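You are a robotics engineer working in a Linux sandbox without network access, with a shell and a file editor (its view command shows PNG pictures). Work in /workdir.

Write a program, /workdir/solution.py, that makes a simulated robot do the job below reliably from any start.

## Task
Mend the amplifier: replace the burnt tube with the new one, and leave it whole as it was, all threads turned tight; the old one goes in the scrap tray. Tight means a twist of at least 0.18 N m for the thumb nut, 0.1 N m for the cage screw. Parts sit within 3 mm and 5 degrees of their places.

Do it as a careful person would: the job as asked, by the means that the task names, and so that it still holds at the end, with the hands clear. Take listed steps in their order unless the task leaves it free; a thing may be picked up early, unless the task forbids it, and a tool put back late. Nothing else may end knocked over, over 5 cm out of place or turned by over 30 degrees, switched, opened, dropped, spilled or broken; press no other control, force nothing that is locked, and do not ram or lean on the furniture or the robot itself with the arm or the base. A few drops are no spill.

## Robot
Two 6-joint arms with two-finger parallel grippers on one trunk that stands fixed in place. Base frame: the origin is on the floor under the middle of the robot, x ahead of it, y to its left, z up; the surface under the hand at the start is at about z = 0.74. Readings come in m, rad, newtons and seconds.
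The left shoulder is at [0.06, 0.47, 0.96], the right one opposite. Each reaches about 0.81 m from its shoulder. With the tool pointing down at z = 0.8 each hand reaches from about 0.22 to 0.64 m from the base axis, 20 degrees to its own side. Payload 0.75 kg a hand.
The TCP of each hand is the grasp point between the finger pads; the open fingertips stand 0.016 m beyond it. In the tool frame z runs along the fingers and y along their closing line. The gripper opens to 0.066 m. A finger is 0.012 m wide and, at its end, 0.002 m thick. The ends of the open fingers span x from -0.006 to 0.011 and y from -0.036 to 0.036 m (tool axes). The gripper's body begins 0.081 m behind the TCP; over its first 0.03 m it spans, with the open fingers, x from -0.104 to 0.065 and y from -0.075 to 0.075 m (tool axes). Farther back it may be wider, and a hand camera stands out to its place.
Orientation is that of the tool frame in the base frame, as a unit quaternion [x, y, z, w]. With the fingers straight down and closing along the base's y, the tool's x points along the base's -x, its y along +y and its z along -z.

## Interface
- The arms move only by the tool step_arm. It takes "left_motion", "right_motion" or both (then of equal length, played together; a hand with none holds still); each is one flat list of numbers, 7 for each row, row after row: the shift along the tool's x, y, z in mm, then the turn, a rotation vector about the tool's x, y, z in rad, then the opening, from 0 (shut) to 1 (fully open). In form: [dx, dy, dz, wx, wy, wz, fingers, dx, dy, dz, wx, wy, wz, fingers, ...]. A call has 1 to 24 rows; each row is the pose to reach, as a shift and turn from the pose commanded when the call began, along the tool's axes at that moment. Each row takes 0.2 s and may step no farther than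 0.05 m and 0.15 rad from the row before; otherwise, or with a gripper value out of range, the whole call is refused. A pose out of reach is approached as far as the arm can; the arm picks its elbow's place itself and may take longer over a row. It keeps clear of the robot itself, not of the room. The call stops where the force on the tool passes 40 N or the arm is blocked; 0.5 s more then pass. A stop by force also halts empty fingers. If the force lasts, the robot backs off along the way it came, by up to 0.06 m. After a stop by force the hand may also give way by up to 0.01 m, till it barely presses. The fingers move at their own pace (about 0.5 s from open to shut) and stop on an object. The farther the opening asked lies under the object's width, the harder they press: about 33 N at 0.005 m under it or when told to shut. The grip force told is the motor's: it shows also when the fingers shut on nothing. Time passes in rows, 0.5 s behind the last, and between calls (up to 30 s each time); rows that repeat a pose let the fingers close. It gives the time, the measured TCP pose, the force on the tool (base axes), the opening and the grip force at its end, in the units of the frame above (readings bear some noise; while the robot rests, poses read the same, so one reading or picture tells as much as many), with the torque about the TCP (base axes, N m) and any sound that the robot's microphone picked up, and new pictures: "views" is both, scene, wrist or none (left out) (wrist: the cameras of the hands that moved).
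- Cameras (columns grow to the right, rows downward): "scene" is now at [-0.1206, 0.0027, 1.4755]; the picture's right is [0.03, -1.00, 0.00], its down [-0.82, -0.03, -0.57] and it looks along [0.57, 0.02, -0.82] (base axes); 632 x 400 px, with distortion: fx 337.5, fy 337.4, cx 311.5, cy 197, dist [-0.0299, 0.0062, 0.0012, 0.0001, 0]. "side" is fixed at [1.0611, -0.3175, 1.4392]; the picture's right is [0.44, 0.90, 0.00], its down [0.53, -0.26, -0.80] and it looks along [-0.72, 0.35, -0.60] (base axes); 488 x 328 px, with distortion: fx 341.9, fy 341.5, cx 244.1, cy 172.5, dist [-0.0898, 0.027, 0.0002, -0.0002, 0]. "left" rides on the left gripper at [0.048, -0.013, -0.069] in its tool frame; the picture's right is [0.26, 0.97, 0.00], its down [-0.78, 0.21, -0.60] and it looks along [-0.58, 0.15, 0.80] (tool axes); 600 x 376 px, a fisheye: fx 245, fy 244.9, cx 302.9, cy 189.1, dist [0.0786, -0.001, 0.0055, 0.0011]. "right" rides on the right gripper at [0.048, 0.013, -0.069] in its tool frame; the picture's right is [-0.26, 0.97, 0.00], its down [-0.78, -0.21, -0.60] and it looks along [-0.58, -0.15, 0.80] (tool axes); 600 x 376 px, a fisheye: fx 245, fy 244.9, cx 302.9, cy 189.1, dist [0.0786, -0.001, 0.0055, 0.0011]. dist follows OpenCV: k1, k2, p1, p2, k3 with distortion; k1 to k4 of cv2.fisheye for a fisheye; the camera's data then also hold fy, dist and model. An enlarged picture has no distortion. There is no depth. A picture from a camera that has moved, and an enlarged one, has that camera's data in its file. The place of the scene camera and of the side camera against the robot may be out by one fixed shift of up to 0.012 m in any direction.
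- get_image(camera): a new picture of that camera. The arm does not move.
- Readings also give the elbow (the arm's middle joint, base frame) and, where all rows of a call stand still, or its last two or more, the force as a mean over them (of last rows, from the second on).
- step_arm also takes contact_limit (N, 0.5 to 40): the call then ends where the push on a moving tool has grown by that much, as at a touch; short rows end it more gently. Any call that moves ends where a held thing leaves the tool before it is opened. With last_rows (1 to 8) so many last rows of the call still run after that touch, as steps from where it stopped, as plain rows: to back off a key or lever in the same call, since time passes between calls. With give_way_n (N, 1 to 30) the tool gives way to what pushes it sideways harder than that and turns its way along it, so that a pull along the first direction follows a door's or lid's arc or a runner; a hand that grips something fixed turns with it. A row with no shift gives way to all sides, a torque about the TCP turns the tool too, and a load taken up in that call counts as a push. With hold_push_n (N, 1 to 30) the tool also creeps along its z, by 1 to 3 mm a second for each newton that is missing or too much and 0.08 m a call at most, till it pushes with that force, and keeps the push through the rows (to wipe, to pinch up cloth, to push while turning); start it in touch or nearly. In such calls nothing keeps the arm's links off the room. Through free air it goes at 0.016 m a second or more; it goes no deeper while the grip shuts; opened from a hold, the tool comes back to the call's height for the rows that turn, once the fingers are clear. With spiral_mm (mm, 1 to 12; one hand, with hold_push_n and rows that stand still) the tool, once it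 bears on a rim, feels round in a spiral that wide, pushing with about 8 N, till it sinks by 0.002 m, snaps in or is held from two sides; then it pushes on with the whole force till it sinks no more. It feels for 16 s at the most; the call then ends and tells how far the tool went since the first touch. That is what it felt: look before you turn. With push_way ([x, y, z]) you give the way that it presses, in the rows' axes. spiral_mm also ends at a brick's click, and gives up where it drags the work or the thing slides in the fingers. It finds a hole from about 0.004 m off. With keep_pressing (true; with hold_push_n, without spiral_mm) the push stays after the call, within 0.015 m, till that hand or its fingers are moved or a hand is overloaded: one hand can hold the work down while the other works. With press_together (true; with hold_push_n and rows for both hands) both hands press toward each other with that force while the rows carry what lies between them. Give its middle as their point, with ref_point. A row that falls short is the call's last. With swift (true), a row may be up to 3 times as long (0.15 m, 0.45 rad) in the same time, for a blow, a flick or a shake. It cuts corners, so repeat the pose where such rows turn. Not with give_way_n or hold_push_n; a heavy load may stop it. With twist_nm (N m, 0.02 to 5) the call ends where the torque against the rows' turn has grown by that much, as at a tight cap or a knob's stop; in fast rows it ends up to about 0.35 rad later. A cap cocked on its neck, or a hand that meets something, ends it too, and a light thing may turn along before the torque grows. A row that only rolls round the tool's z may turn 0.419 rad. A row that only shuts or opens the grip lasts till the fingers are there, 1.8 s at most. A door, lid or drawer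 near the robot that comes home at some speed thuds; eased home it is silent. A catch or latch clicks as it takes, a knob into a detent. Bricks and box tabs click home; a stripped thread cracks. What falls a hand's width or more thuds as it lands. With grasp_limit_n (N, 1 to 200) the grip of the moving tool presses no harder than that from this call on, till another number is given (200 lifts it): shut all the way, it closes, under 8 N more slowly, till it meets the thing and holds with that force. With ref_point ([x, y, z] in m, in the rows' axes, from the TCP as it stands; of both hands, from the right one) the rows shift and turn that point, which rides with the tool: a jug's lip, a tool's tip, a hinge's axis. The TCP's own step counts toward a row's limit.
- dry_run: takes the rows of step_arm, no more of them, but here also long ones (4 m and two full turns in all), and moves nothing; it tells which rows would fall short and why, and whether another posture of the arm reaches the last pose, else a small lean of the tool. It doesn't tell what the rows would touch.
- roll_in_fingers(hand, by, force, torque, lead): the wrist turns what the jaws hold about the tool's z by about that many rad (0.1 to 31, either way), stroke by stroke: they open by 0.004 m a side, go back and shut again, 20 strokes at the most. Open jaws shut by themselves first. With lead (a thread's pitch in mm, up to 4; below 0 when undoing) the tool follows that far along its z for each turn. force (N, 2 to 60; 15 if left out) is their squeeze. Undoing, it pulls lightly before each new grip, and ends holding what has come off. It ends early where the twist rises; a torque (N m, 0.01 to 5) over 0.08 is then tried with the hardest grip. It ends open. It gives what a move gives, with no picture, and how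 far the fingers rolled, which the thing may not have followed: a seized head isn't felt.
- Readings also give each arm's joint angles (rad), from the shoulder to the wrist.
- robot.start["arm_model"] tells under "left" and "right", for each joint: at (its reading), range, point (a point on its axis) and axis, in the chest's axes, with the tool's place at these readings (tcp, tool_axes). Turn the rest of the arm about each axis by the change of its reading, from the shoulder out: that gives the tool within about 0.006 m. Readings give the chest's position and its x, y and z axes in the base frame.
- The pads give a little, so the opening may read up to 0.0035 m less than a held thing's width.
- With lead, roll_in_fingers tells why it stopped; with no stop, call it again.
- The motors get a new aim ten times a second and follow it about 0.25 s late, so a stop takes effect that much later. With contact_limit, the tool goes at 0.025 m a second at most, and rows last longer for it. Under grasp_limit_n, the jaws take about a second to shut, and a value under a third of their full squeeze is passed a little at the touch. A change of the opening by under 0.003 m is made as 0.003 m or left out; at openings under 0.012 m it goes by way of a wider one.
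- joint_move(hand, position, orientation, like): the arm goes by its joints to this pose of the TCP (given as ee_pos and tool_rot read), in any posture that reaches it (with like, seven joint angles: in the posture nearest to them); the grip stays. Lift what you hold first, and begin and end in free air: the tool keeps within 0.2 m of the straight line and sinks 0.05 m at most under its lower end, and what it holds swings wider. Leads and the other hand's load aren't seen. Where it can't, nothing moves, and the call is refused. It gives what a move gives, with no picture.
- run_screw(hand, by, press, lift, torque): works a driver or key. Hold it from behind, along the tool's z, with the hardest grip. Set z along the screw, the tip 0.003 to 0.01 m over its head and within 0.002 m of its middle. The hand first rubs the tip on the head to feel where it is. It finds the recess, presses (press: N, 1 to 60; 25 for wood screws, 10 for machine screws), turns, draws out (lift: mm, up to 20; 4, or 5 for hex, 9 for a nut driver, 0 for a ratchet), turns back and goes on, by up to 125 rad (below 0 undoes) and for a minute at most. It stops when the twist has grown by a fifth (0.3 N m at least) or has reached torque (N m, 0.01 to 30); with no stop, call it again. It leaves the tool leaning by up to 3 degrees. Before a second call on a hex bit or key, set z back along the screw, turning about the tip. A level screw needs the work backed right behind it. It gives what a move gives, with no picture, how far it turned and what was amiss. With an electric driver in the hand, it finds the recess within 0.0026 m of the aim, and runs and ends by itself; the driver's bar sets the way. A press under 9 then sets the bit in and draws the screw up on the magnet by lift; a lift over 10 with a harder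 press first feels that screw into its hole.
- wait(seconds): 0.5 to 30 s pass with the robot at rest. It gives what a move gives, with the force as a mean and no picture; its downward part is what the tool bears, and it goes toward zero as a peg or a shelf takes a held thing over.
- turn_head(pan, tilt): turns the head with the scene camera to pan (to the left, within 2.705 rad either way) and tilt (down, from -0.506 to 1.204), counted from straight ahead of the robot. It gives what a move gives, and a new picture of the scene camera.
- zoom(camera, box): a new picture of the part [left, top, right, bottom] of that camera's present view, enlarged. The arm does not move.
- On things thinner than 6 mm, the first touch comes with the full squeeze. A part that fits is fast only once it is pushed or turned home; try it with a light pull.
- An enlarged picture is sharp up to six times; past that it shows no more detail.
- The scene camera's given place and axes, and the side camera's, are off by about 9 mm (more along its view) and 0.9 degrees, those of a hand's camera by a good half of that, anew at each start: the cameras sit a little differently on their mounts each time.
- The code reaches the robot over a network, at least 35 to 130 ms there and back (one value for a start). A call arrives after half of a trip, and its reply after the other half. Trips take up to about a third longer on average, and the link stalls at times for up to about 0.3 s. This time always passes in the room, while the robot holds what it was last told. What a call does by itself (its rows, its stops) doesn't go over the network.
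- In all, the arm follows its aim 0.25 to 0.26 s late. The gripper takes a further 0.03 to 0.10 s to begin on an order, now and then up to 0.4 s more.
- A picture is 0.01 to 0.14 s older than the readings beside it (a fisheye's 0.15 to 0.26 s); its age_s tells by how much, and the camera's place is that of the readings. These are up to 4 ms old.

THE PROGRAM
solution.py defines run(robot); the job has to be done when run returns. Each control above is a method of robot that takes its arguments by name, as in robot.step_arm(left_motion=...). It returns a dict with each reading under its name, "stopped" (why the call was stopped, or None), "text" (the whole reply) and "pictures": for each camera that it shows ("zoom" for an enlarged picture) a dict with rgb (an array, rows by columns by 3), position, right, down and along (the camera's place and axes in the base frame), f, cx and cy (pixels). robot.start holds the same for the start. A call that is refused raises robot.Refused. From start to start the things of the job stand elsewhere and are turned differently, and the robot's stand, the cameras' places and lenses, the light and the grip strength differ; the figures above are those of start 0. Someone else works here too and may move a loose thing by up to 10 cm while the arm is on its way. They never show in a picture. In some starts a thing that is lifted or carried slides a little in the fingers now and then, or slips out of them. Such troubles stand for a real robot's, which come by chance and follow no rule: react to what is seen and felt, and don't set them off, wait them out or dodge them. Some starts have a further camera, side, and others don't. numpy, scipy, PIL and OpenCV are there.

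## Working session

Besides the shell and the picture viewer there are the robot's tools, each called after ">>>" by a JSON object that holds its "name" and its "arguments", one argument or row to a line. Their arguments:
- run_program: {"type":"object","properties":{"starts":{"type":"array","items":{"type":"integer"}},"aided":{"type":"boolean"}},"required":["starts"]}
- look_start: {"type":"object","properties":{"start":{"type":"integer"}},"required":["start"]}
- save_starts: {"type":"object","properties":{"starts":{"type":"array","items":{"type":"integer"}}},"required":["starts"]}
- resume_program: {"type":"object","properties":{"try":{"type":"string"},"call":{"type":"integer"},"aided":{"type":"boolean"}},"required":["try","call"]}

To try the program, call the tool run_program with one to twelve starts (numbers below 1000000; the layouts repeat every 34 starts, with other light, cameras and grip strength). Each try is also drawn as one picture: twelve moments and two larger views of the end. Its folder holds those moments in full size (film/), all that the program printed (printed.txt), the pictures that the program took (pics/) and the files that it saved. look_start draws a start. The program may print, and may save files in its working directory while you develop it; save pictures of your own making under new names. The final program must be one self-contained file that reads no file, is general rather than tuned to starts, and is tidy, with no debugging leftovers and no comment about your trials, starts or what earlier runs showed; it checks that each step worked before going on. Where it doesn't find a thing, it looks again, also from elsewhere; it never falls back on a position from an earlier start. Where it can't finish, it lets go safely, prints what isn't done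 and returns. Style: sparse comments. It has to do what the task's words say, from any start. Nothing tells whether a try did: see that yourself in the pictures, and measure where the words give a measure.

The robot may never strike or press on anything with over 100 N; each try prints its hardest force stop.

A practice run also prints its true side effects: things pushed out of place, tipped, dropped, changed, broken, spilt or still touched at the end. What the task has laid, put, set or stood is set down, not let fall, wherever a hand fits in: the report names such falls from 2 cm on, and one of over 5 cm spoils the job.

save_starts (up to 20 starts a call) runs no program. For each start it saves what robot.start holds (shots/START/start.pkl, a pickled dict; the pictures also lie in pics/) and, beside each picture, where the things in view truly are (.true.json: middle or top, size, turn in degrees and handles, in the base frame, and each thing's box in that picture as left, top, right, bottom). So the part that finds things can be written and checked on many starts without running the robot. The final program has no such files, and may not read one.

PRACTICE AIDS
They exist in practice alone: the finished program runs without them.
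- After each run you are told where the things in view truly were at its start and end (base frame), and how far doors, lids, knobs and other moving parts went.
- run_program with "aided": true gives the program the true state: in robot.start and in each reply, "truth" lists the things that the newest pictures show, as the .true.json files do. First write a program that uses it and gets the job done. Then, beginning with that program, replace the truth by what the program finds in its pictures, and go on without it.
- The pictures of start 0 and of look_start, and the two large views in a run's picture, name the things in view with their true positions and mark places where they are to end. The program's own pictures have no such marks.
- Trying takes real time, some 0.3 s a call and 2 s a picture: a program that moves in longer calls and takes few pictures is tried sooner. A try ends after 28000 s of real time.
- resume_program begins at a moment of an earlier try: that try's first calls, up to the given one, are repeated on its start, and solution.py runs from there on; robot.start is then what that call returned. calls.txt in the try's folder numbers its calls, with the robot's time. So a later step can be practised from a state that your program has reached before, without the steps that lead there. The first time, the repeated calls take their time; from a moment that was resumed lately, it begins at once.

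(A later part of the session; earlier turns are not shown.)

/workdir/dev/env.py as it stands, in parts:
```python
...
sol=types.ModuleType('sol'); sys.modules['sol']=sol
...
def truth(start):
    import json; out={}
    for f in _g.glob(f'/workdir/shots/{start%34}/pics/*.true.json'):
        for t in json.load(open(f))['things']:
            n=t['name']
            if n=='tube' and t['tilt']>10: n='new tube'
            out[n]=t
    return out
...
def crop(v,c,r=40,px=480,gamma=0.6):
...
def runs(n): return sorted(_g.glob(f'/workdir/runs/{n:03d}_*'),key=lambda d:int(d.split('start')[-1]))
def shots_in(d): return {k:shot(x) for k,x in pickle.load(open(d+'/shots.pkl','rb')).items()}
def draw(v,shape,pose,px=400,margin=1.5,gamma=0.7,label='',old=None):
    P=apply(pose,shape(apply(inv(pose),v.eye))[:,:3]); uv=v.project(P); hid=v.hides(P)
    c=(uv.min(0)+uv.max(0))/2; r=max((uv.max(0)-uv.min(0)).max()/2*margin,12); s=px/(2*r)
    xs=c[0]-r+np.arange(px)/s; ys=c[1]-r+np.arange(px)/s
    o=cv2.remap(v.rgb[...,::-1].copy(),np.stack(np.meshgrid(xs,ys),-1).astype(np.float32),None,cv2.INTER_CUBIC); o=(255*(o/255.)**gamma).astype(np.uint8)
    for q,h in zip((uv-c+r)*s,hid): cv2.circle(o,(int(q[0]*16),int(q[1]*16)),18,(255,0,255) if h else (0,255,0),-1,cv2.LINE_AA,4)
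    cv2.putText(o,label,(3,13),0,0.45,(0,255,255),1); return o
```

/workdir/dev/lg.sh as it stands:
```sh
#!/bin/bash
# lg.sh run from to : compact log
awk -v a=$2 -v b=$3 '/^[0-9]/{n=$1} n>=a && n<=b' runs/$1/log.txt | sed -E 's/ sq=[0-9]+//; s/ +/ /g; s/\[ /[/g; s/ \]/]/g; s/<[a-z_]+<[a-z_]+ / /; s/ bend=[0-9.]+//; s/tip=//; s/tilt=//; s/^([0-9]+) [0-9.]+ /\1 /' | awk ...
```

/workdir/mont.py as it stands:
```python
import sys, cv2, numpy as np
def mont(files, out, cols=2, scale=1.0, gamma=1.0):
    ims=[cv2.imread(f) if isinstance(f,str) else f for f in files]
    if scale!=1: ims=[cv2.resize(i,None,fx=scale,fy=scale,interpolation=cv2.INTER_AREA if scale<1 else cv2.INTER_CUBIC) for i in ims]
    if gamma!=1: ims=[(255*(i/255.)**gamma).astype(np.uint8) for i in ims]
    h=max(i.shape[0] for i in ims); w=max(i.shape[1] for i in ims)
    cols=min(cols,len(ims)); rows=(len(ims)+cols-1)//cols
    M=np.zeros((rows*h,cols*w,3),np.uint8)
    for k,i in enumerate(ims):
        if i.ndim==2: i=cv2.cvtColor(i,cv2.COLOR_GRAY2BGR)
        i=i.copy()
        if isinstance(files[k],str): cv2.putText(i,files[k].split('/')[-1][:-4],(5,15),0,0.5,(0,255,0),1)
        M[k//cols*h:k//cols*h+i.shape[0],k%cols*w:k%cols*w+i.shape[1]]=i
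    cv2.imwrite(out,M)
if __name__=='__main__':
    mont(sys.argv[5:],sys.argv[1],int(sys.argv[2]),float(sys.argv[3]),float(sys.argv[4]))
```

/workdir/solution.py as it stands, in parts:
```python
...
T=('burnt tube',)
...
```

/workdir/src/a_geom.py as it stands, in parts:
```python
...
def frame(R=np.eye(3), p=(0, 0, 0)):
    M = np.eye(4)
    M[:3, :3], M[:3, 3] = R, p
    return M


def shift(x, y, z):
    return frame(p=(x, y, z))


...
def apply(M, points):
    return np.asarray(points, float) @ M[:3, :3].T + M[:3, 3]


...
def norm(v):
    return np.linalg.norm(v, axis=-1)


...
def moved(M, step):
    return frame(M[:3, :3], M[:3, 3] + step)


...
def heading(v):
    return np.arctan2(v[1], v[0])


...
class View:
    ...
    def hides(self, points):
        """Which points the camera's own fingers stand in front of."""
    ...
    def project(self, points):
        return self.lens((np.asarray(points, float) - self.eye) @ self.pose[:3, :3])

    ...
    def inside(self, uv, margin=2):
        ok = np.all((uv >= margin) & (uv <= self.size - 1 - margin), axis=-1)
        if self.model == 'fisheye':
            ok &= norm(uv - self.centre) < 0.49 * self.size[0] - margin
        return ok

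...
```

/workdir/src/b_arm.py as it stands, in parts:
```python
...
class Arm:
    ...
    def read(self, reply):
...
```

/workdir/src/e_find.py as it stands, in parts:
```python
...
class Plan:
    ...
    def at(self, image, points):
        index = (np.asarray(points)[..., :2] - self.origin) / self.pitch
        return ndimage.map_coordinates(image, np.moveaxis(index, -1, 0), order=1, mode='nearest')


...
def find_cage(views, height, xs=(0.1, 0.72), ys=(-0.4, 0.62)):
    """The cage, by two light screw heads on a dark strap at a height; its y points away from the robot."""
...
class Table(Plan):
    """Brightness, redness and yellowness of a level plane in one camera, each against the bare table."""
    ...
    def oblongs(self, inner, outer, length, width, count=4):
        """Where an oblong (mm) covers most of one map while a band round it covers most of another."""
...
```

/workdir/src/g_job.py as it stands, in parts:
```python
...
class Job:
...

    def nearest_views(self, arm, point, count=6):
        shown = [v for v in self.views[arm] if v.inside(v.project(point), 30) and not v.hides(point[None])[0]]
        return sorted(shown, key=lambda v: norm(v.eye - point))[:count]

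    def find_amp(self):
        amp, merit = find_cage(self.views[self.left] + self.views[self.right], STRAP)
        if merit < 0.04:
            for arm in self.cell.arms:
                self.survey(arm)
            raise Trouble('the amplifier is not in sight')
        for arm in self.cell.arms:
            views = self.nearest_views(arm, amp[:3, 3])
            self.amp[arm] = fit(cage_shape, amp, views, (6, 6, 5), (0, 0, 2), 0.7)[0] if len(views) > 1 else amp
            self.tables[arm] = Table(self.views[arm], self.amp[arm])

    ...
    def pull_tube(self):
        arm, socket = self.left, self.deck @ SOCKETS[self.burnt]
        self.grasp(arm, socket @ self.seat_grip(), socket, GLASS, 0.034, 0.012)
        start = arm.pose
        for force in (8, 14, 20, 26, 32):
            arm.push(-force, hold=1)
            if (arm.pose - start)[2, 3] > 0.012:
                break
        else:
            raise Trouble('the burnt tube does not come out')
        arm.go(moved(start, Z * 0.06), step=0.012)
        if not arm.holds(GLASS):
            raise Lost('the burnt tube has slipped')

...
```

```bash
cd /workdir && dev/lg.sh 048_start68 0 40; rm -f v/a.png; python3 mont.py v/a.png 3 0.8 1 runs/048_start68/s/*.jpg runs/048_start68/f/*.jpg
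```

```text
# ===== pull
1 l set_grip n=1 [298.2 347. 783.1] [-3.4 1.6] q6=0.482 w=65.7 F=[-1.5 1.4 -8.9] 
2 l go n=24 [408.8 133.4 944.6] [0.1 0.1] q6=2.099 w=65.7 F=[0.9 -0.6 5.5] 
3 l go n=1 [408.7 133.4 944.3] [0.1 0.1] q6=2.099 w=65.7 F=[1.3 -0.3 6.1] 
4 get_image look 
5 l roll n=7 [407.6 133.4 942.3] [-0.1 0.2] q6=0.008 w=65.7 F=[3.6 -3.5 4.8] 
6 get_image look 
7 l roll n=7 [407.1 133.7 941.8] [-0.2 0.4] q6=-2.093 w=65.7 F=[-3. 3.9 0.7] 
8 get_image look 
# light [np.float32(254.5459), np.float32(107.257324)]
9 l set_grip n=1 [406.8 134.1 941.7] [-0.3 0.5] q6=-2.096 w=37.6 F=[-8.9 8.5 -2.7] 
10 l go n=24 [407.6 156. 977.3] [-0.3 0.1] q6=0.511 w=37.6 F=[12.5 -10.5 -0.4] 
11 l go n=18 [407.8 172.6 909.9] [0.1 -0.2] q6=2.294 w=37.6 F=[0.3 -1.5 5.6] 
12 l place n=6 [407.1 172.3 895.6] [-0.1 0.1] q6=2.295 w=37.6 F=[0.2 -1.4 5.8]  miss [0.3 0.3 -1.7] bias [0.1 0.1 -1.4]
13 l lower n=7 [407.9 172.3 859.4] [-0. 0.] q6=2.296 w=37.6 F=[1.5 -3. 4.7] 
14 l set_grip n=1 [407.9 172.4 859.2] [-0.1 -0.1] q6=2.293 w=24.3 F=[0.5 -1.2 7.6] 
15 l push<pull_tube n=6 [408.6 169.5 869.3] [0.2 -0.8] q6=2.294 w=24.3 F=[-2.6 2.4 -9.9] heard: pop
16 l push<pull_tube n=4 [416.5 162.8 895.8] [3.1 -3.2] q6=2.293 w=24.3 F=[1.6 -1.3 -8.1] 
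17 l go<pull_tube n=3 [408.2 172.1 916.1] [-0.3 0.3] q6=2.297 w=24.3 F=[2. -1.5 -8.3] 
18 zoom 
# snap pulled [('burnt tube', [0.409, 0.171, 0.899], -90.0, 4)]
19 wait 
# ===== pass_over
20 l go n=17 [281.6 33.9 1027.6] [-0. -40.4] q6=2.129 w=24.3 F=[11. -12. 1.6] 
21 get_image 
# hand l0 [('burnt tube', [0.282, 0.022, 1.016], -89.0, 41)]
# [[0.0028 1. -0.0017 0.2816]
 [-0.71 0.0032 0.7042 -0.]
 [0.7042 -0.0008 0.71 0.9973]
 [0. 0. 0. 1.]]
22 r set_grip<take_by_base n=1 [297.8 -380.3 1046.2] [0.6 0.2] q6=-0.102 w=66.1 F=[0.7 0.3 1.] 
23 r go n=22 [281.6 -40.6 1046.4] [-0.1 40.6] q6=2.178 w=66.1 F=[-8.1 -10.6 -3.1] 
24 zoom zoom 
# fit0 tube_foot_shape v=1 at [280.6 0.3 995.] moved [-1.1 0.3 -2.3] [0. -0.4 0.4] merit 0.59
25 r go n=4 [281.5 -16.4 1019.] [0.1 40.5] q6=2.152 w=66.1 F=[1. 1.4 5.9] 
26 zoom zoom 
# fit1 tube_foot_shape v=2 at [280.3 0.3 995.2] moved [-0.3 -0.1 0.1] [-0. 0.3 -0.3] merit 0.59
27 r go<take_by_base n=3 [280.8 11.2 991.3] [0. 40.6] q6=2.138 w=66.1 F=[-7.1 -12.3 -0.4] 
28 r place n=6 [281. 12.6 992.] [-0.1 40.6] q6=2.142 w=66.1 F=[-0.7 0.2 5.9]  miss [-0.8 0.4 0.] bias [-0.4 0.1 0.]
29 r set_grip<take_by_base n=1 [280.2 13.3 991.5] [-0.1 40.8] q6=2.135 w=31.2 F=[1.4 4.6 7.8] 
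30 zoom 
# snap both [('burnt tube', [0.282, 0.023, 1.017], -90.0, 41)]
31 l set_grip<withdraw n=1 [281.6 35. 1028.] [0.2 -40.4] q6=2.126 w=66.1 F=[-1. 2.1 -1.5] 
32 l go<withdraw n=5 [280.7 69.9 1060.] [-0.2 -40.2] q6=2.141 w=66.1 F=[6.2 -8.3 -0.9] 
33 get_image 
# hand r1 [('burnt tube', [0.283, 0.022, 1.015], -90.0, 41)]
# [[0.0013 1. -0.004 0.2809]
 [-0.708 0.0037 0.7062 -0.0004]
 [0.7062 0.0019 0.708 0.9938]
 [0. 0. 0. 1.]]
34 wait 
```

View /workdir/v/a.png

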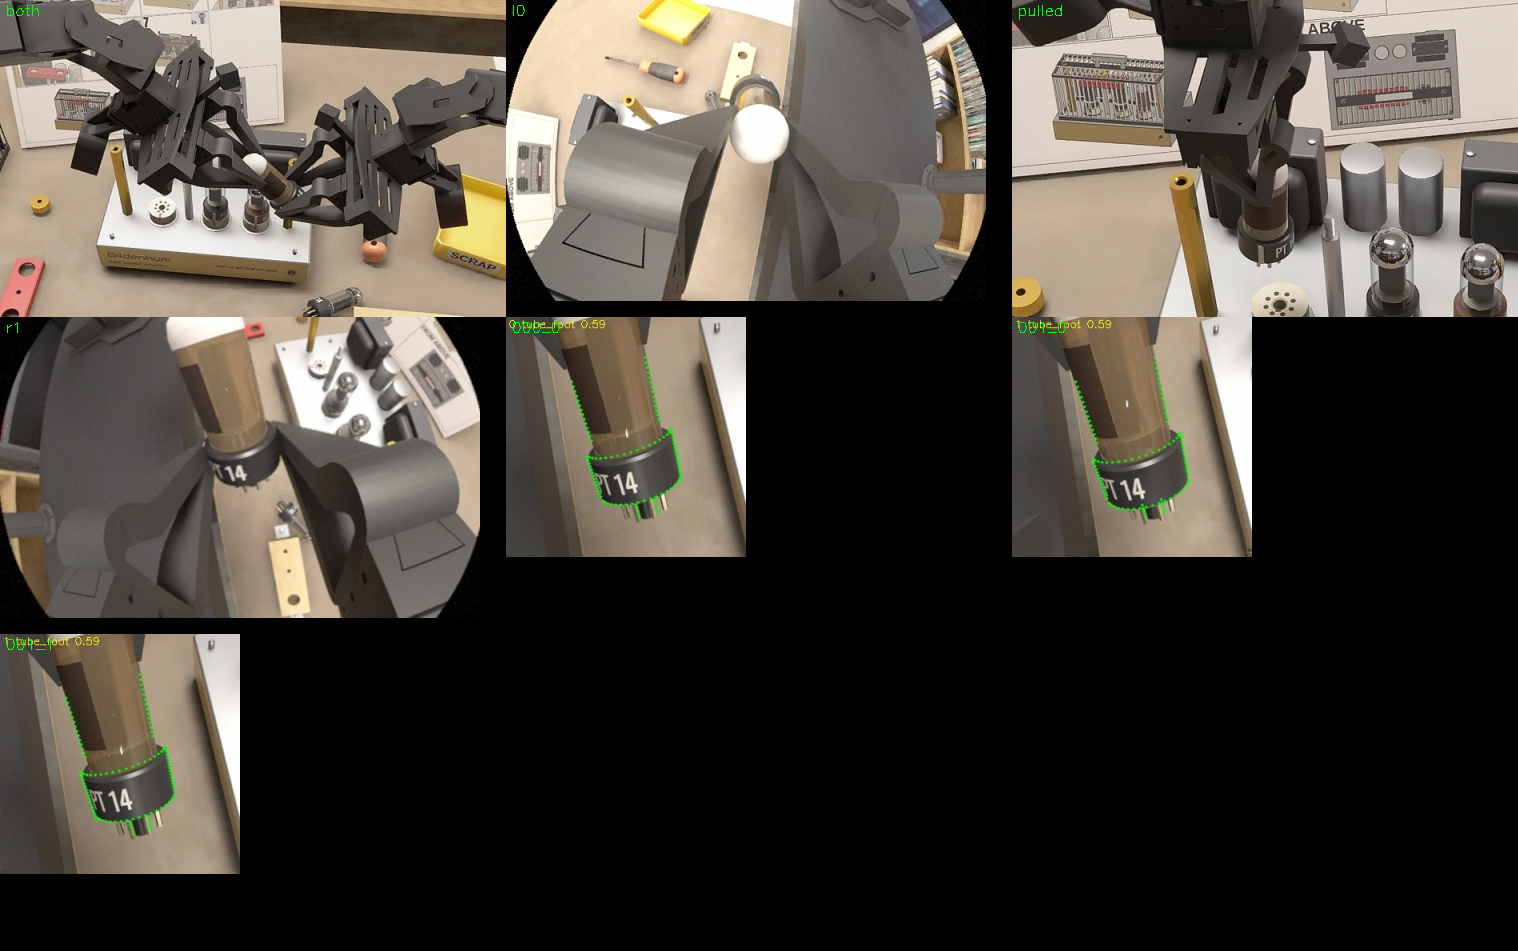

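```bash
cd /workdir && sed -i 's/(arm.pose - start)\[2, 3\] > 0.012/(arm.pose - start)[2, 3] > 0.005/' src/g_job.py && cat dev/tm.py && python3 - <<'E'
exec(open('dev/env.py').read())
for n in range(34):
    t=truth(n); nt=t.get('new tube',t.get('tube')); tr_=t['scrap tray']
    print(n,nt['centre'],nt['yaw'],nt['tilt'],'| tray',tr_['centre'][:2],tr_['yaw'],'r=%.2f'%np.hypot(tr_['centre'][0]-.06,tr_['centre'][1]+.47),'| cage',t['tube cage']['centre'][:2],'burnt dy',round(t['burnt tube']['centre'][1]-t['tube cage']['centre'][1],3))
E
```

```text
exec(open('/workdir/dev/env.py').read())
side=sys.argv[1]; ims=[]
def tim(T,k=1.0):
    b,r,y=T.bright,T.red,T.yellow
    im=np.nan_to_num(np.dstack([128+150*(b-y*1.0),128+150*b,128+150*(b+r*1.5)]),nan=0).clip(0,255).astype(np.uint8)
    return im
for d in runs(24):
    n=int(d.split('start')[-1]); S=shots_in(d); vs=[v for k,v in S.items() if str(k).startswith('c')]
    amp,_=find_cage(vs,STRAP); t0=time.time()
    T=Table([v for v in vs if v.side==side],amp); im=tim(T); bare=T.room>0; print(n,round(time.time()-t0,2),end='; ')
    im[bare^ndimage.binary_erosion(bare)]=(0,255,0)
    im=np.ascontiguousarray(im[::-1,::-1]); im=im[:,:300].copy() if side=='left' else im[:,180:].copy()
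    cv2.putText(im,f'{n} L{n%34}',(5,15),0,0.5,(0,255,255),1)
    ims.append(im)
cv2.imwrite('v/a.png',np.vstack([np.hstack(ims[i:i+4]) for i in range(0,len(ims),4)]))
0 [0.317, -0.064, 0.755] 11.0 94 | tray [0.47, -0.274] -108.0 r=0.45 | cage [0.409, 0.11] burnt dy 0.06
1 [0.321, -0.388, 0.755] -48.0 94 | tray [0.442, -0.354] -88.0 r=0.40 | cage [0.359, -0.04] burnt dy 0.06Traceback (most recent call last):
  File "<stdin>", line 3, in <module>
KeyError: 'scrap tray'
```

```bash
cd /workdir && python3 - <<'E'
exec(open('dev/env.py').read())
for n in range(34):
    t=truth(n); nt=t.get('new tube',t.get('tube')); tr_=t.get('scrap tray',dict(centre=[0,0],yaw=0))
    print(n,nt['centre'],nt['yaw'],nt['tilt'],'| tray',tr_['centre'][:2],tr_['yaw'],'r=%.2f'%np.hypot(tr_['centre'][0]-.06,tr_['centre'][1]+.47),'| cage',t['tube cage']['centre'][:2],round(t['burnt tube']['centre'][1]-t['tube cage']['centre'][1],3) if 'burnt tube' in t else None)
E
rm -f v/a.png; python3 dev/tm.py right
```

```text
0 [0.317, -0.064, 0.755] 11.0 94 | tray [0.47, -0.274] -108.0 r=0.45 | cage [0.409, 0.11] 0.06
1 [0.321, -0.388, 0.755] -48.0 94 | tray [0.442, -0.354] -88.0 r=0.40 | cage [0.359, -0.04] 0.06
2 [0.358, -0.345, 0.755] 163.0 94 | tray [0, 0] 0 r=0.47 | cage [0.409, 0.01] 0.06
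3 [0.235, -0.061, 0.755] 88.0 94 | tray [0.466, -0.286] -62.0 r=0.45 | cage [0.359, 0.06] 0.06
4 [0.339, 0.005, 0.755] 88.0 94 | tray [0.609, -0.059] -55.0 r=0.69 | cage [0.353, 0.155] 0.042
5 [0.297, -0.267, 0.758] -8.0 100 | tray [0.44, -0.265] -108.0 r=0.43 | cage [0.359, 0.06] 0.06
6 [0.251, -0.329, 0.755] -104.0 94 | tray [0.5, -0.272] -104.0 r=0.48 | cage [0.359, 0.06] 0.06
7 [0.321, -0.457, 0.755] -41.0 94 | tray [0.48, -0.35] -93.0 r=0.44 | cage [0.359, -0.04] 0.06
8 [0.345, -0.164, 0.755] -1.0 94 | tray [0.488, -0.255] -84.0 r=0.48 | cage [0.409, 0.11] 0.06
9 [0.227, -0.098, 0.755] -34.0 94 | tray [0, 0] 0 r=0.47 | cage [0.409, 0.01] 0.06
10 [0.292, -0.389, 0.755] -19.0 94 | tray [0.521, -0.415] -70.0 r=0.46 | cage [0.359, -0.04] 0.06
11 [0.284, -0.078, 0.755] 104.0 94 | tray [0.414, -0.411] -58.0 r=0.36 | cage [0.409, -0.04] 0.06
12 [0.274, -0.127, 0.755] -114.0 94 | tray [0.507, -0.362] -111.0 r=0.46 | cage [0.409, 0.01] 0.06
13 [0.294, -0.343, 0.755] 71.0 94 | tray [0.478, -0.328] -68.0 r=0.44 | cage [0.359, 0.06] 0.06
14 [0.388, -0.091, 0.755] 53.0 94 | tray [0.575, -0.272] -108.0 r=0.55 | cage [0.459, 0.06] 0.06
15 [0.34, -0.2, 0.789] -90.0 0 | tray [0, 0] 0 r=0.47 | cage [0.459, 0.11] 0.06
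16 [0.358, -0.355, 0.755] -57.0 94 | tray [0.498, -0.292] -91.0 r=0.47 | cage [0.359, 0.06] 0.06
17 [0.379, -0.359, 0.755] -6.0 94 | tray [0.507, -0.367] -100.0 r=0.46 | cage [0.409, 0.01] 0.06
18 [0.336, -0.348, 0.755] 165.0 94 | tray [0.47, -0.396] -77.0 r=0.42 | cage [0.359, -0.04] 0.06
19 [0.358, -0.361, 0.755] 5.0 94 | tray [0.469, -0.36] -92.0 r=0.42 | cage [0.409, 0.01] 0.06
20 [0.32, -0.17, 0.755] 139.0 94 | tray [0.441, -0.322] -108.0 r=0.41 | cage [0.359, 0.06] 0.06
21 [0.298, -0.224, 0.758] -5.0 100 | tray [0.416, -0.297] -94.0 r=0.40 | cage [0.359, 0.06] 0.06
22 [0.332, -0.195, 0.755] -90.0 94 | tray [0.505, -0.319] -118.0 r=0.47 | cage [0.359, 0.06] 0.06
23 [0.296, -0.1, 0.755] -3.0 94 | tray [0.498, -0.338] -101.0 r=0.46 | cage [0.409, 0.01] 0.06
24 [0.326, -0.276, 0.755] -23.0 94 | tray [0.48, -0.324] -110.0 r=0.44 | cage [0.359, 0.06] 0.06
25 [0.256, 0.062, 0.755] -5.0 94 | tray [0.468, -0.228] -128.0 r=0.47 | cage [0.409, 0.11] 0.06
26 [0.298, -0.247, 0.755] 58.0 94 | tray [0.464, -0.303] -104.0 r=0.44 | cage [0.359, 0.06] 0.06
27 [0.226, -0.018, 0.755] 40.0 94 | tray [0.405, -0.283] 161.0 r=0.39 | cage [0.359, 0.06] 0.06
28 [0.306, -0.232, 0.755] -6.0 94 | tray [0.453, -0.279] -69.0 r=0.44 | cage [0.359, 0.06] 0.06
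29 [0.295, -0.419, 0.755] -66.0 94 | tray [0.456, -0.401] -78.0 r=0.40 | cage [0.359, -0.04] 0.06
30 [0.302, -0.24, 0.755] -13.0 94 | tray [0.526, -0.313] -89.0 r=0.49 | cage [0.359, 0.06] 0.06
31 [0.385, -0.03, 0.755] -86.0 94 | tray [0, 0] 0 r=0.47 | cage [0.353, 0.155] 0.042
32 [0.282, -0.215, 0.756] 121.0 94 | tray [0.523, -0.266] -94.0 r=0.51 | cage [0.359, 0.06] 0.06
33 [0.348, -0.182, 0.755] 125.0 94 | tray [0.534, -0.267] -105.0 r=0.52 | cage [0.409, 0.11] 0.06
36 0.33; 37 0.31; 38 0.32; 39 0.32; 41 0.31; 43 0.31; 45 0.31; 48 0.31; 49 0.31; 55 0.32; 61 0.32; 65 0.31; 
```

View /workdir/v/a.png

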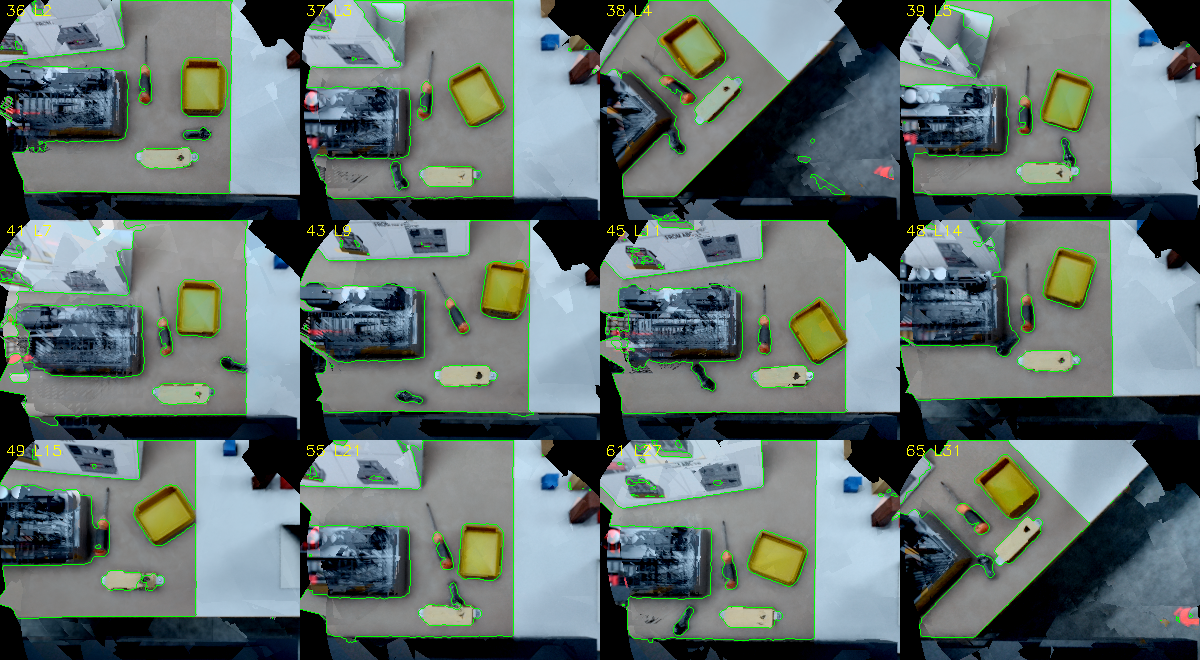

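```bash
cd /workdir && cat >> src/e_find.py <<'E'


def facing(views, point, count):
    """The nearest views that show a point."""
    shown = [v for v in views if v.inside(v.project(point), 30) and not v.hides(point[None])[0]]
    return sorted(shown, key=lambda v: norm(v.eye - point))[:count]


def find_tube(table, views):
    """A dark grey tube that lies on the table or stands in the block, and the merit of its fit."""
    dark = (table.bright < -0.3) & (table.red + table.yellow < -0.1) & ~table.amp
    light = ~dark & np.isfinite(table.red)
    guesses = [(M @ frame(rot(Z * turn) @ rot(Y * 1.64)) @ shift(0, 0, -0.033), (5, 8, 12), (15, 8, 0))
               for M in table.oblongs(dark, light, 72, 22) for turn in (0, np.pi)]
    guesses += [(moved(M, Z * 0.004), (10, 10, 3), (0, 0, 0)) for M in table.oblongs(dark, table.yellow > 0.08, 20, 20, 2)]
    fits = [fit(tube_shape, M, near, shifts, turns, 0.7) for M, shifts, turns in guesses if len(near := facing(views, M[:3, 3], 5)) > 1]
    return max(fits, key=lambda found: found[1], default=(None, 0.0))


def find_tray(table, views):
    """The middle of the yellow tray's rim, and the merit of its fit."""
    yellow = table.yellow > 0.4
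    fits = [fit(tray_shape, M, near, (10, 10, 0), (0, 0, 6), 0.7) for M in table.oblongs(yellow, ~yellow, 110, 140, 2)
            if len(near := facing(views, M[:3, 3], 5)) > 1]
    return max(fits, key=lambda found: found[1], default=(None, 0.0))
E
python3 - <<'E'
p='src/g_job.py'; s=open(p).read()
a=s.index('    def nearest_views'); b=s.index('    def find_amp')
s=s[:a]+s[b:]
s=s.replace('self.nearest_views(arm, amp[:3, 3])','facing(self.views[arm], amp[:3, 3], 6)')
open(p,'w').write(s)
E
cat > dev/ft.py <<'E'
exec(open('/workdir/dev/env.py').read())
ims=[]; _fit=sol.fit; ALL=[]
def f2(*a,**k):
    r=_fit(*a,**k); ALL.append(round(r[1],2)); return r
sol.fit=f2
for d in runs(int(sys.argv[1])):
    n=int(d.split('start')[-1]); S=shots_in(d); vs=[v for k,v in S.items() if str(k).startswith('c')]
    amp,_=find_cage(vs,STRAP); rv=[v for v in vs if v.side=='right']; t=truth(n); nt=t.get('new tube',t.get('tube'))
    T0=Table(rv,amp); t0=time.time(); ALL.clear()
    M,q=find_tube(Table(rv,amp,TABLE+0.015,T0.tint),rv); t1=time.time()-t0; al=list(ALL)
    W,w=find_tray(Table(rv,amp,TABLE+0.032,T0.tint),rv)
    if M is None: print(n,'none'); continue
    print(n%34,f'{q:.2f}',((apply(M,Z*0.03)-nt['centre'])*1000).round(1),f'yaw {np.degrees(heading(M[:,2])):.0f} tilt {np.degrees(np.arccos(M[2,2])):.0f}',nt['yaw'],nt['tilt'],f'{t1:.1f}s',al,'| tray',f'{w:.2f}',((W[:2,3]-t['scrap tray']['centre'][:2])*1000).round(1) if 'scrap tray' in t else None,round(np.degrees(heading(W[:,0]))),t.get('scrap tray',{}).get('yaw'))
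    ims.append(draw(facing(rv,M[:3,3],1)[0],tube_shape,M,300,2.2,label=f'L{n%34} {q:.2f}'))
mont(ims,'v/a.png',4)
E
rm -f v/a.png; python3 dev/ft.py 24
```

```text
2 0.45 [133.7 145.3  -1.5] yaw -178 tilt 92 163.0 94 1.6s [0.3, 0.29, 0.45, 0.37, 0.27, 0.23, 0.24, 0.17, 0.2] | tray 0.66 None 89 None
3 0.42 [-3.6 -3.5  1.6] yaw 15 tilt 90 88.0 94 1.7s [0.42, 0.34, 0.18, 0.4, 0.38, 0.21, 0.21, 0.25, 0.23] | tray 0.65 [-7.8 -2.2] 117 -62.0
4 0.38 [-4.8  1.5 -2.9] yaw 15 tilt 98 88.0 94 1.7s [0.22, 0.23, 0.12, 0.22, 0.24, 0.23, 0.38, 0.31, 0.15, 0.19] | tray 0.68 [-5.4 -3.2] 126 -55.0
5 0.40 [105.9 130.5  -0.8] yaw 170 tilt 88 -8.0 100 1.6s [0.4, 0.38, 0.2, 0.22, 0.31, 0.27, 0.13, 0.16, 0.26, 0.32] | tray 0.73 [2.9 4.3] 72 -108.0
7 0.43 [ 1.  -2.6 -3.6] yaw -114 tilt 95 -41.0 94 1.6s [0.28, 0.36, 0.26, 0.26, 0.31, 0.43, 0.31, 0.2, 0.16, 0.25] | tray 0.64 [-1.2 -4.3] 87 -93.0
9 0.43 [ 233.4 -140.8   -1.9] yaw -146 tilt 92 -34.0 94 1.8s [0.29, 0.25, 0.36, 0.31, 0.37, 0.43, 0.27, 0.32, 0.29, 0.24] | tray 0.68 None 79 None
11 0.43 [ 119.5 -173.7   -1.4] yaw 173 tilt 90 104.0 94 1.8s [0.37, 0.3, 0.27, 0.25, 0.43, 0.39, 0.28, 0.31, 0.31, 0.2] | tray 0.69 [-2.9  2.9] 123 -58.0
14 0.43 [ 79.6 -55.7  -3.3] yaw -178 tilt 94 53.0 94 1.7s [0.28, 0.41, 0.27, 0.3, 0.43, 0.37, 0.21, 0.21, 0.2, 0.23] | tray 0.69 [-6.   3.9] 73 -108.0
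15 0.39 [351.4 180.4 -33.4] yaw 35 tilt 95 -90.0 0 1.7s [0.39, 0.3, 0.21, 0.22, 0.35, 0.27, 0.39, 0.21, 0.24, 0.23] | tray 0.70 None 33 None
21 0.41 [119.   34.5  -4.3] yaw -169 tilt 91 -5.0 100 1.6s [0.38, 0.41, 0.21, 0.21, 0.23, 0.21, 0.23, 0.25, 0.25] | tray 0.66 [-4.3 -6.2] 86 -94.0
27 0.48 [-2.3 -4.7  3.3] yaw -31 tilt 91 40.0 94 1.5s [0.33, 0.48, 0.42, 0.39, 0.22, 0.22, 0.17, 0.31] | tray 0.70 [-9.8 -9.5] 160 161.0
31 0.36 [135.5  35.3   2.5] yaw 35 tilt 88 -86.0 94 1.7s [0.36, 0.34, 0.26, 0.29, 0.12, 0.08, 0.25, 0.21, 0.11, 0.23] | tray 0.70 None 130 None
```

View /workdir/v/a.png

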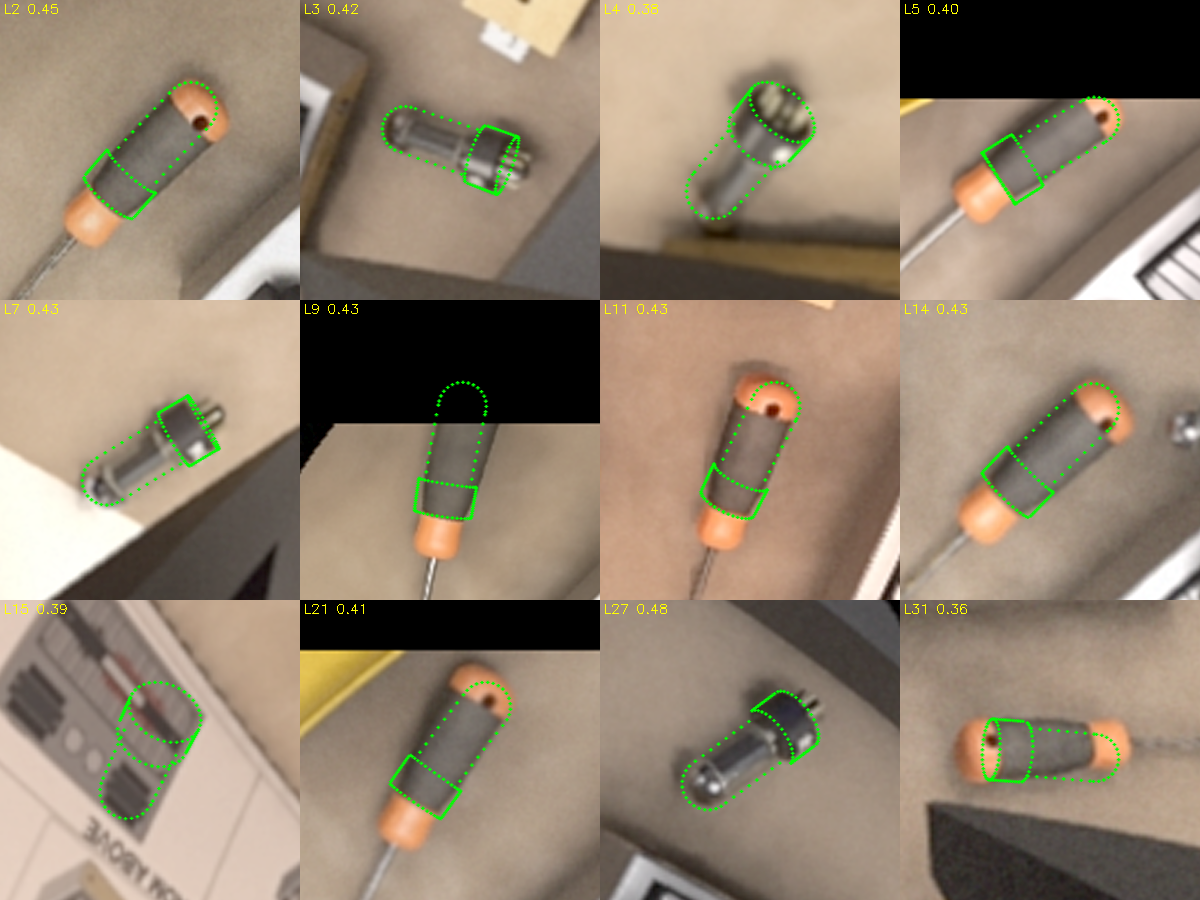

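```bash
cd /workdir && python3 - <<'E'
p='src/e_find.py'; s=open(p).read()
a=s.index('def find_tube'); b=s.index('def find_tray')
s=s[:a]+'''def find_tube(table, views, allowed):
    """A dark grey tube that lies on the table or stands in the block, and the merit of its fit."""
    dark = (table.bright < -0.3) & (table.red + table.yellow < -0.1) & ~table.amp & allowed
    light = ~dark & np.isfinite(table.red)
    # The screwdriver's handle is grey as well, but has orange ends.
    orange = lambda M: (table.at(np.nan_to_num(table.red), apply(M, np.outer(np.linspace(-0.05, 0.05, 34), X))) > 0.3).sum() > 1
    guesses = [(M @ frame(rot(Z * turn) @ rot(Y * 1.64)) @ shift(0, 0, -0.033), (5, 8, 12), (15, 8, 0))
               for M in table.oblongs(dark, light, 72, 22) if not orange(M) for turn in (0, np.pi)]
    guesses += [(moved(M, Z * 0.004), (14, 14, 3), (0, 0, 0)) for M in table.oblongs(dark, table.yellow > 0.08, 20, 20, 2)]
    fits = [fit(tube_shape, M, near, shifts, turns, 0.7) for M, shifts, turns in guesses if len(near := facing(views, M[:3, 3], 5)) > 1]
    return max(fits, key=lambda found: found[1], default=(None, 0.0))


'''+s[b:]
open(p,'w').write(s)
E
sed -i 's/T0.tint),rv); t1/T0.tint),rv,norm(T0.xy-[.06,-.47])<0.68); t1/' dev/ft.py; rm -f v/a.png; python3 dev/ft.py 24 | cut -d'|' -f1
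```

```text
2 0.51 [-3.1 -3.8  0.9] yaw 95 tilt 89 163.0 94 1.5s [0.51, 0.29, 0.25, 0.26, 0.24, 0.2, 0.2] 
3 0.42 [-3.6 -3.5  1.6] yaw 15 tilt 90 88.0 94 1.6s [0.42, 0.34, 0.18, 0.21, 0.21, 0.25, 0.23] 
4 0.38 [-4.8  1.5 -2.9] yaw 15 tilt 98 88.0 94 1.6s [0.22, 0.23, 0.12, 0.22, 0.24, 0.23, 0.38, 0.31, 0.15, 0.22] 
5 0.26 [121.  126.   30.9] yaw 0 tilt 0 -8.0 100 1.3s [0.2, 0.22, 0.22, 0.23, 0.26] 
7 0.43 [ 1.  -2.6 -3.6] yaw -114 tilt 95 -41.0 94 1.5s [0.31, 0.31, 0.31, 0.43, 0.31, 0.2, 0.25] 
9 0.51 [ 2.2  1.5 -0.4] yaw -102 tilt 94 -34.0 94 1.6s [0.31, 0.51, 0.22, 0.21, 0.17, 0.19, 0.29, 0.26] 
11 0.51 [ 0.2  1.7 -0.9] yaw 35 tilt 96 104.0 94 1.5s [0.51, 0.3, 0.25, 0.2, 0.26, 0.26, 0.31, 0.2] 
14 0.41 [-6.   0.4 -0.9] yaw -49 tilt 94 53.0 94 1.5s [0.28, 0.41, 0.23, 0.23, 0.25, 0.24, 0.21, 0.23] 
15 0.35 [ 120.8 -443.4  -30.4] yaw 48 tilt 91 -90.0 0 1.4s [0.21, 0.22, 0.35, 0.27, 0.22, 0.23, 0.24, 0.23] 
21 0.25 [-27.9 -13.3  31. ] yaw 0 tilt 0 -5.0 100 1.3s [0.21, 0.21, 0.23, 0.21, 0.23, 0.25, 0.25] 
27 0.48 [-2.3 -4.7  3.3] yaw -31 tilt 91 40.0 94 1.4s [0.33, 0.48, 0.17, 0.21, 0.21, 0.31] 
31 0.25 [120.   21.2  33.2] yaw 0 tilt 0 -86.0 94 1.4s [0.12, 0.08, 0.25, 0.21, 0.17, 0.25, 0.25] 
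```

View /workdir/v/a.png

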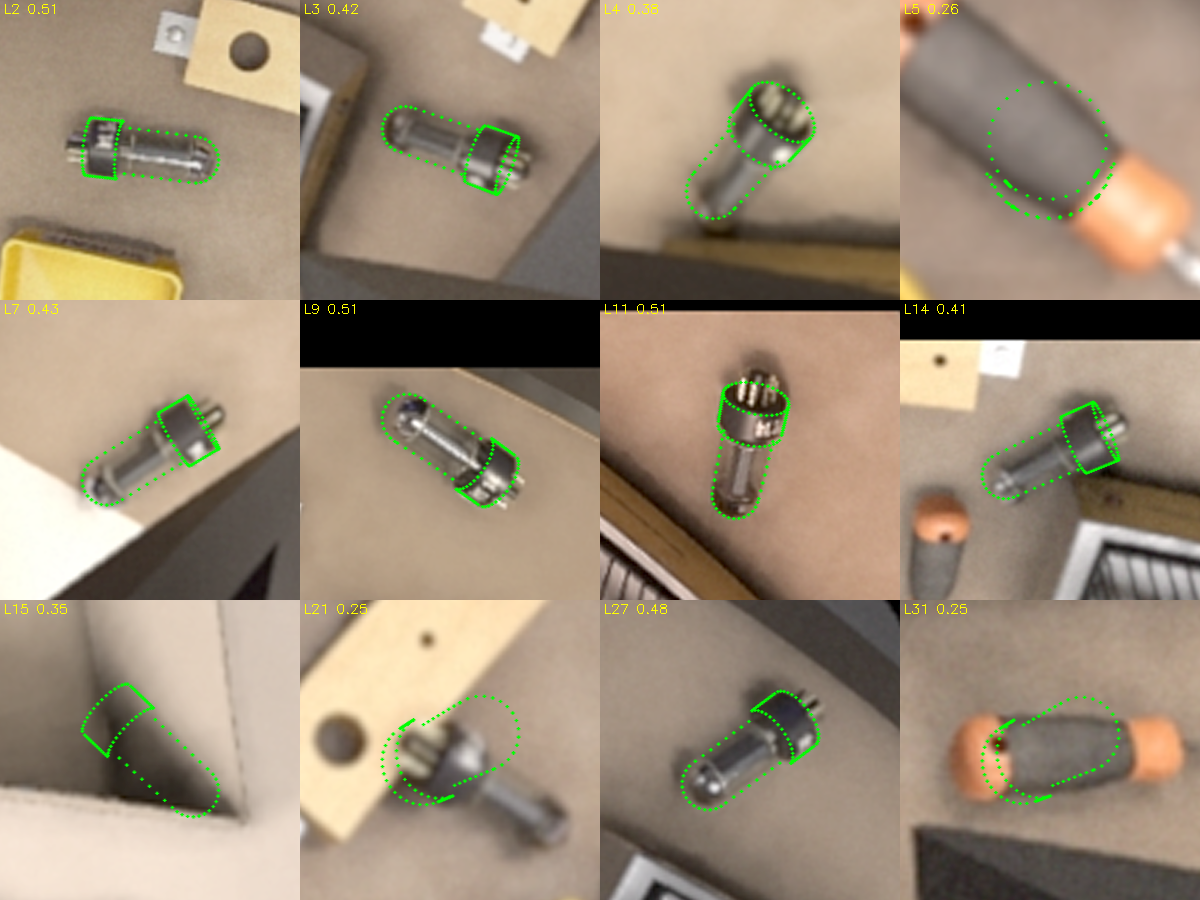

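```bash
cd /workdir && cat > dev/ft2.py <<'E'
exec(open('/workdir/dev/env.py').read())
ims=[]
for d in runs(24):
    n=int(d.split('start')[-1])
    if n%34 not in (5,21,31,15): continue
    S=shots_in(d); vs=[v for k,v in S.items() if str(k).startswith('c')]
    amp,_=find_cage(vs,STRAP); rv=[v for v in vs if v.side=='right']; t=truth(n); nt=t.get('new tube',t.get('tube'))
    T0=Table(rv,amp); T=Table(rv,amp,TABLE+0.015,T0.tint)
    i,j=((np.array(nt['centre'][:2])-T.origin)/T.pitch).astype(int); sl=np.s_[i+40:i-40:-1,j+40:j-40:-1]
    b,r,y=T.bright,T.red,T.yellow
    im=np.nan_to_num(np.dstack([128+150*(b-y*1.0),128+150*b,128+150*(b+r*1.5)]),nan=0).clip(0,255).astype(np.uint8)
    dark=(b<-0.3)&(r+y<-0.1)&~T.amp
    cl=np.dstack([dark*255,(y>0.08)*120+(y>0.4)*135,(r>0.3)*255]).astype(np.uint8)
    ims+=[cv2.resize(x[sl].copy(),None,fx=4,fy=4,interpolation=cv2.INTER_NEAREST) for x in (im,cl)]
    v=facing(rv,np.array(nt['centre']),1)[0]; ims.append(crop(v,v.project(nt['centre']),50,320))
    print(n%34,[(M[:2,3].round(3),round(np.degrees(heading(M[:,0])))) for M in T.oblongs(dark&(norm(T.xy-[.06,-.47])<.68),~dark&np.isfinite(r),72,22)],nt['centre'])
mont(ims,'v/a.png',3)
E
rm -f v/a.png; python3 dev/ft2.py
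```

```text
5 [(array([ 0.4  , -0.135]), 175), (array([ 0.16 , -0.117]), 85), (array([ 0.163, -0.606]), 85), (array([ 0.157, -0.246]), 90)] [0.297, -0.267, 0.758]
15 [(array([ 0.454, -0.066]), 165), (array([0.217, 0.12 ]), 90), (array([ 0.472, -0.633]), 45), (array([ 0.214, -0.537]), 90)] [0.34, -0.2, 0.789]
21 [(array([ 0.421, -0.189]), 15), (array([ 0.154, -0.609]), 85), (array([ 0.154, -0.243]), 85), (array([ 0.154, -0.153]), 90)] [0.298, -0.224, 0.758]
31 [(array([ 0.55 , -0.555]), 20), (array([ 0.598, -0.453]), 140), (array([ 0.655, -0.507]), 165), (array([ 0.151, -0.612]), 85)] [0.385, -0.03, 0.755]
```

View /workdir/v/a.png

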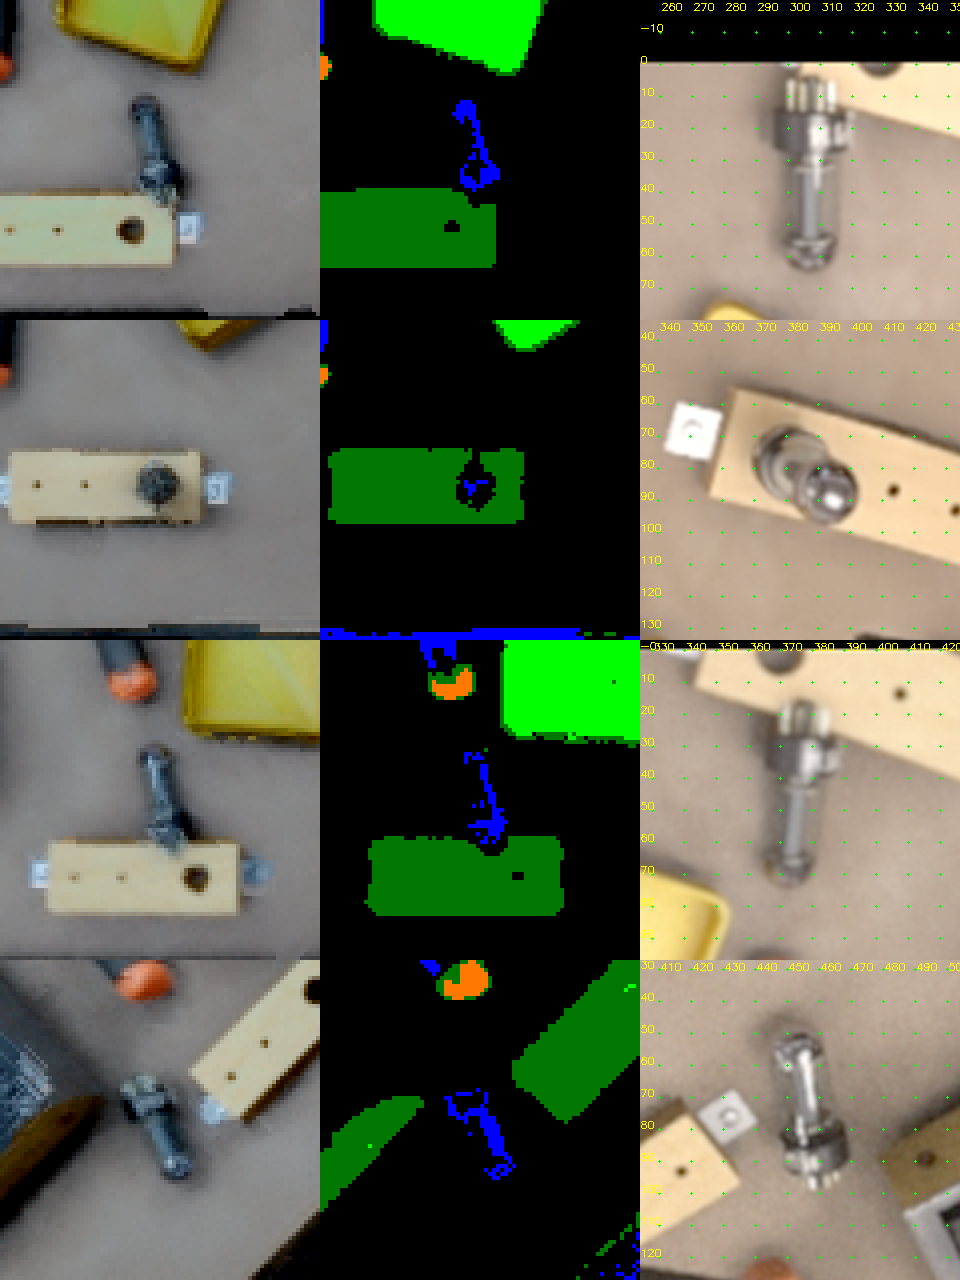

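```bash
cd /workdir && python3 - <<'E'
p='src/e_find.py'; s=open(p).read()
a=s.index('def find_tube'); b=s.index('def find_tray')
s=s[:a]+'''def find_tube(table, views, allowed):
    """A dark grey tube that lies on the table or stands in the block, and the merit of its fit."""
    grey = (table.bright < -0.12) & (table.red + table.yellow < -0.02)
    wide = ndimage.maximum_filter(ndimage.minimum_filter(ndimage.uniform_filter(1.0 * (grey | np.isnan(table.red)), 5) > 0.5, 17), 21)
    dark = np.nan_to_num(-table.bright / 0.45).clip(0, 1) * (grey & allowed & ~wide & ~table.amp)
    # The screwdriver's handle is grey as well, but has orange ends.
    orange = lambda M: (table.at(np.nan_to_num(table.red), apply(M, np.outer(np.linspace(-0.05, 0.05, 34), X))) > 0.3).sum() > 1
    guesses = [(M @ frame(rot(Z * turn) @ rot(Y * 1.66)) @ shift(0, 0, -0.033), (6, 8, 14), (18, 9, 0))
               for M in table.oblongs(dark, ~grey & ~wide, 72, 22) if not orange(M) for turn in (0, np.pi)]
    guesses += [(moved(M, Z * 0.004), (10, 10, 3), (0, 0, 0))
                for M in table.oblongs(table.yellow < 0.06, (table.yellow > 0.08) & (table.bright > 0), 24, 24, 2)]
    fits = [fit(tube_shape, M, near, shifts, turns, 0.7) for M, shifts, turns in guesses if len(near := facing(views, M[:3, 3], 5)) > 1]
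    return max(fits, key=lambda found: found[1], default=(None, 0.0))


'''+s[b:]
open(p,'w').write(s)
E
rm -f v/a.png; python3 dev/ft.py 24 | cut -d'|' -f1
```

```text
2 0.51 [-3.1 -3.9  0.8] yaw 95 tilt 88 163.0 94 1.9s [0.51, 0.3, 0.2, 0.44, 0.26, 0.27, 0.28, 0.28, 0.14, 0.19] 
3 0.34 [ 7.3 -5.3  2.2] yaw -166 tilt 92 88.0 94 1.5s [0.32, 0.34, 0.21, 0.3, 0.17, 0.16] 
4 0.38 [-5.5  1.9 -4.2] yaw 17 tilt 101 88.0 94 1.6s [0.38, 0.31, 0.19, 0.29, 0.37, 0.14, 0.14, 0.21] 
5 0.45 [ 5.6  5.6 -0.9] yaw 14 tilt 93 -8.0 100 1.9s [0.45, 0.29, 0.22, 0.36, 0.27, 0.27, 0.31, 0.25, 0.15, 0.15] 
7 0.43 [ 1.7 -2.7 -4.6] yaw -113 tilt 97 -41.0 94 1.6s [0.27, 0.43, 0.25, 0.23, 0.27, 0.29, 0.14, 0.16] 
9 0.51 [2.1 0.9 0.1] yaw -103 tilt 96 -34.0 94 2.2s [0.28, 0.27, 0.27, 0.51, 0.28, 0.27, 0.27, 0.26, 0.16, 0.17] 
11 0.51 [-0.2  1.3 -0.7] yaw 37 tilt 97 104.0 94 1.8s [0.28, 0.28, 0.29, 0.43, 0.51, 0.3, 0.23, 0.17, 0.13, 0.18] 
14 0.31 [-23.4  28.2   2.5] yaw 63 tilt 98 53.0 94 2.2s [0.2, 0.16, 0.31, 0.21, 0.2, 0.26, 0.14, 0.11] 
15 0.67 [-3.3 -0.   0.4] yaw 0 tilt 0 -90.0 0 1.6s [0.36, 0.28, 0.31, 0.35, 0.15, 0.08, 0.67, 0.1] 
21 0.40 [-1.9 -4.   0.6] yaw 15 tilt 95 -5.0 100 1.7s [0.4, 0.29, 0.23, 0.23, 0.25, 0.15] 
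27 0.41 [ -2.6 -13.5   2.4] yaw -48 tilt 94 40.0 94 1.6s [0.36, 0.41, 0.37, 0.31, 0.2, 0.2, 0.15, 0.17] 
31 0.30 [ -3.1 -10.3   0.5] yaw 178 tilt 98 -86.0 94 2.2s [0.29, 0.3, 0.25, 0.18, 0.17, 0.12, 0.23, 0.2, 0.12, 0.18] 
```

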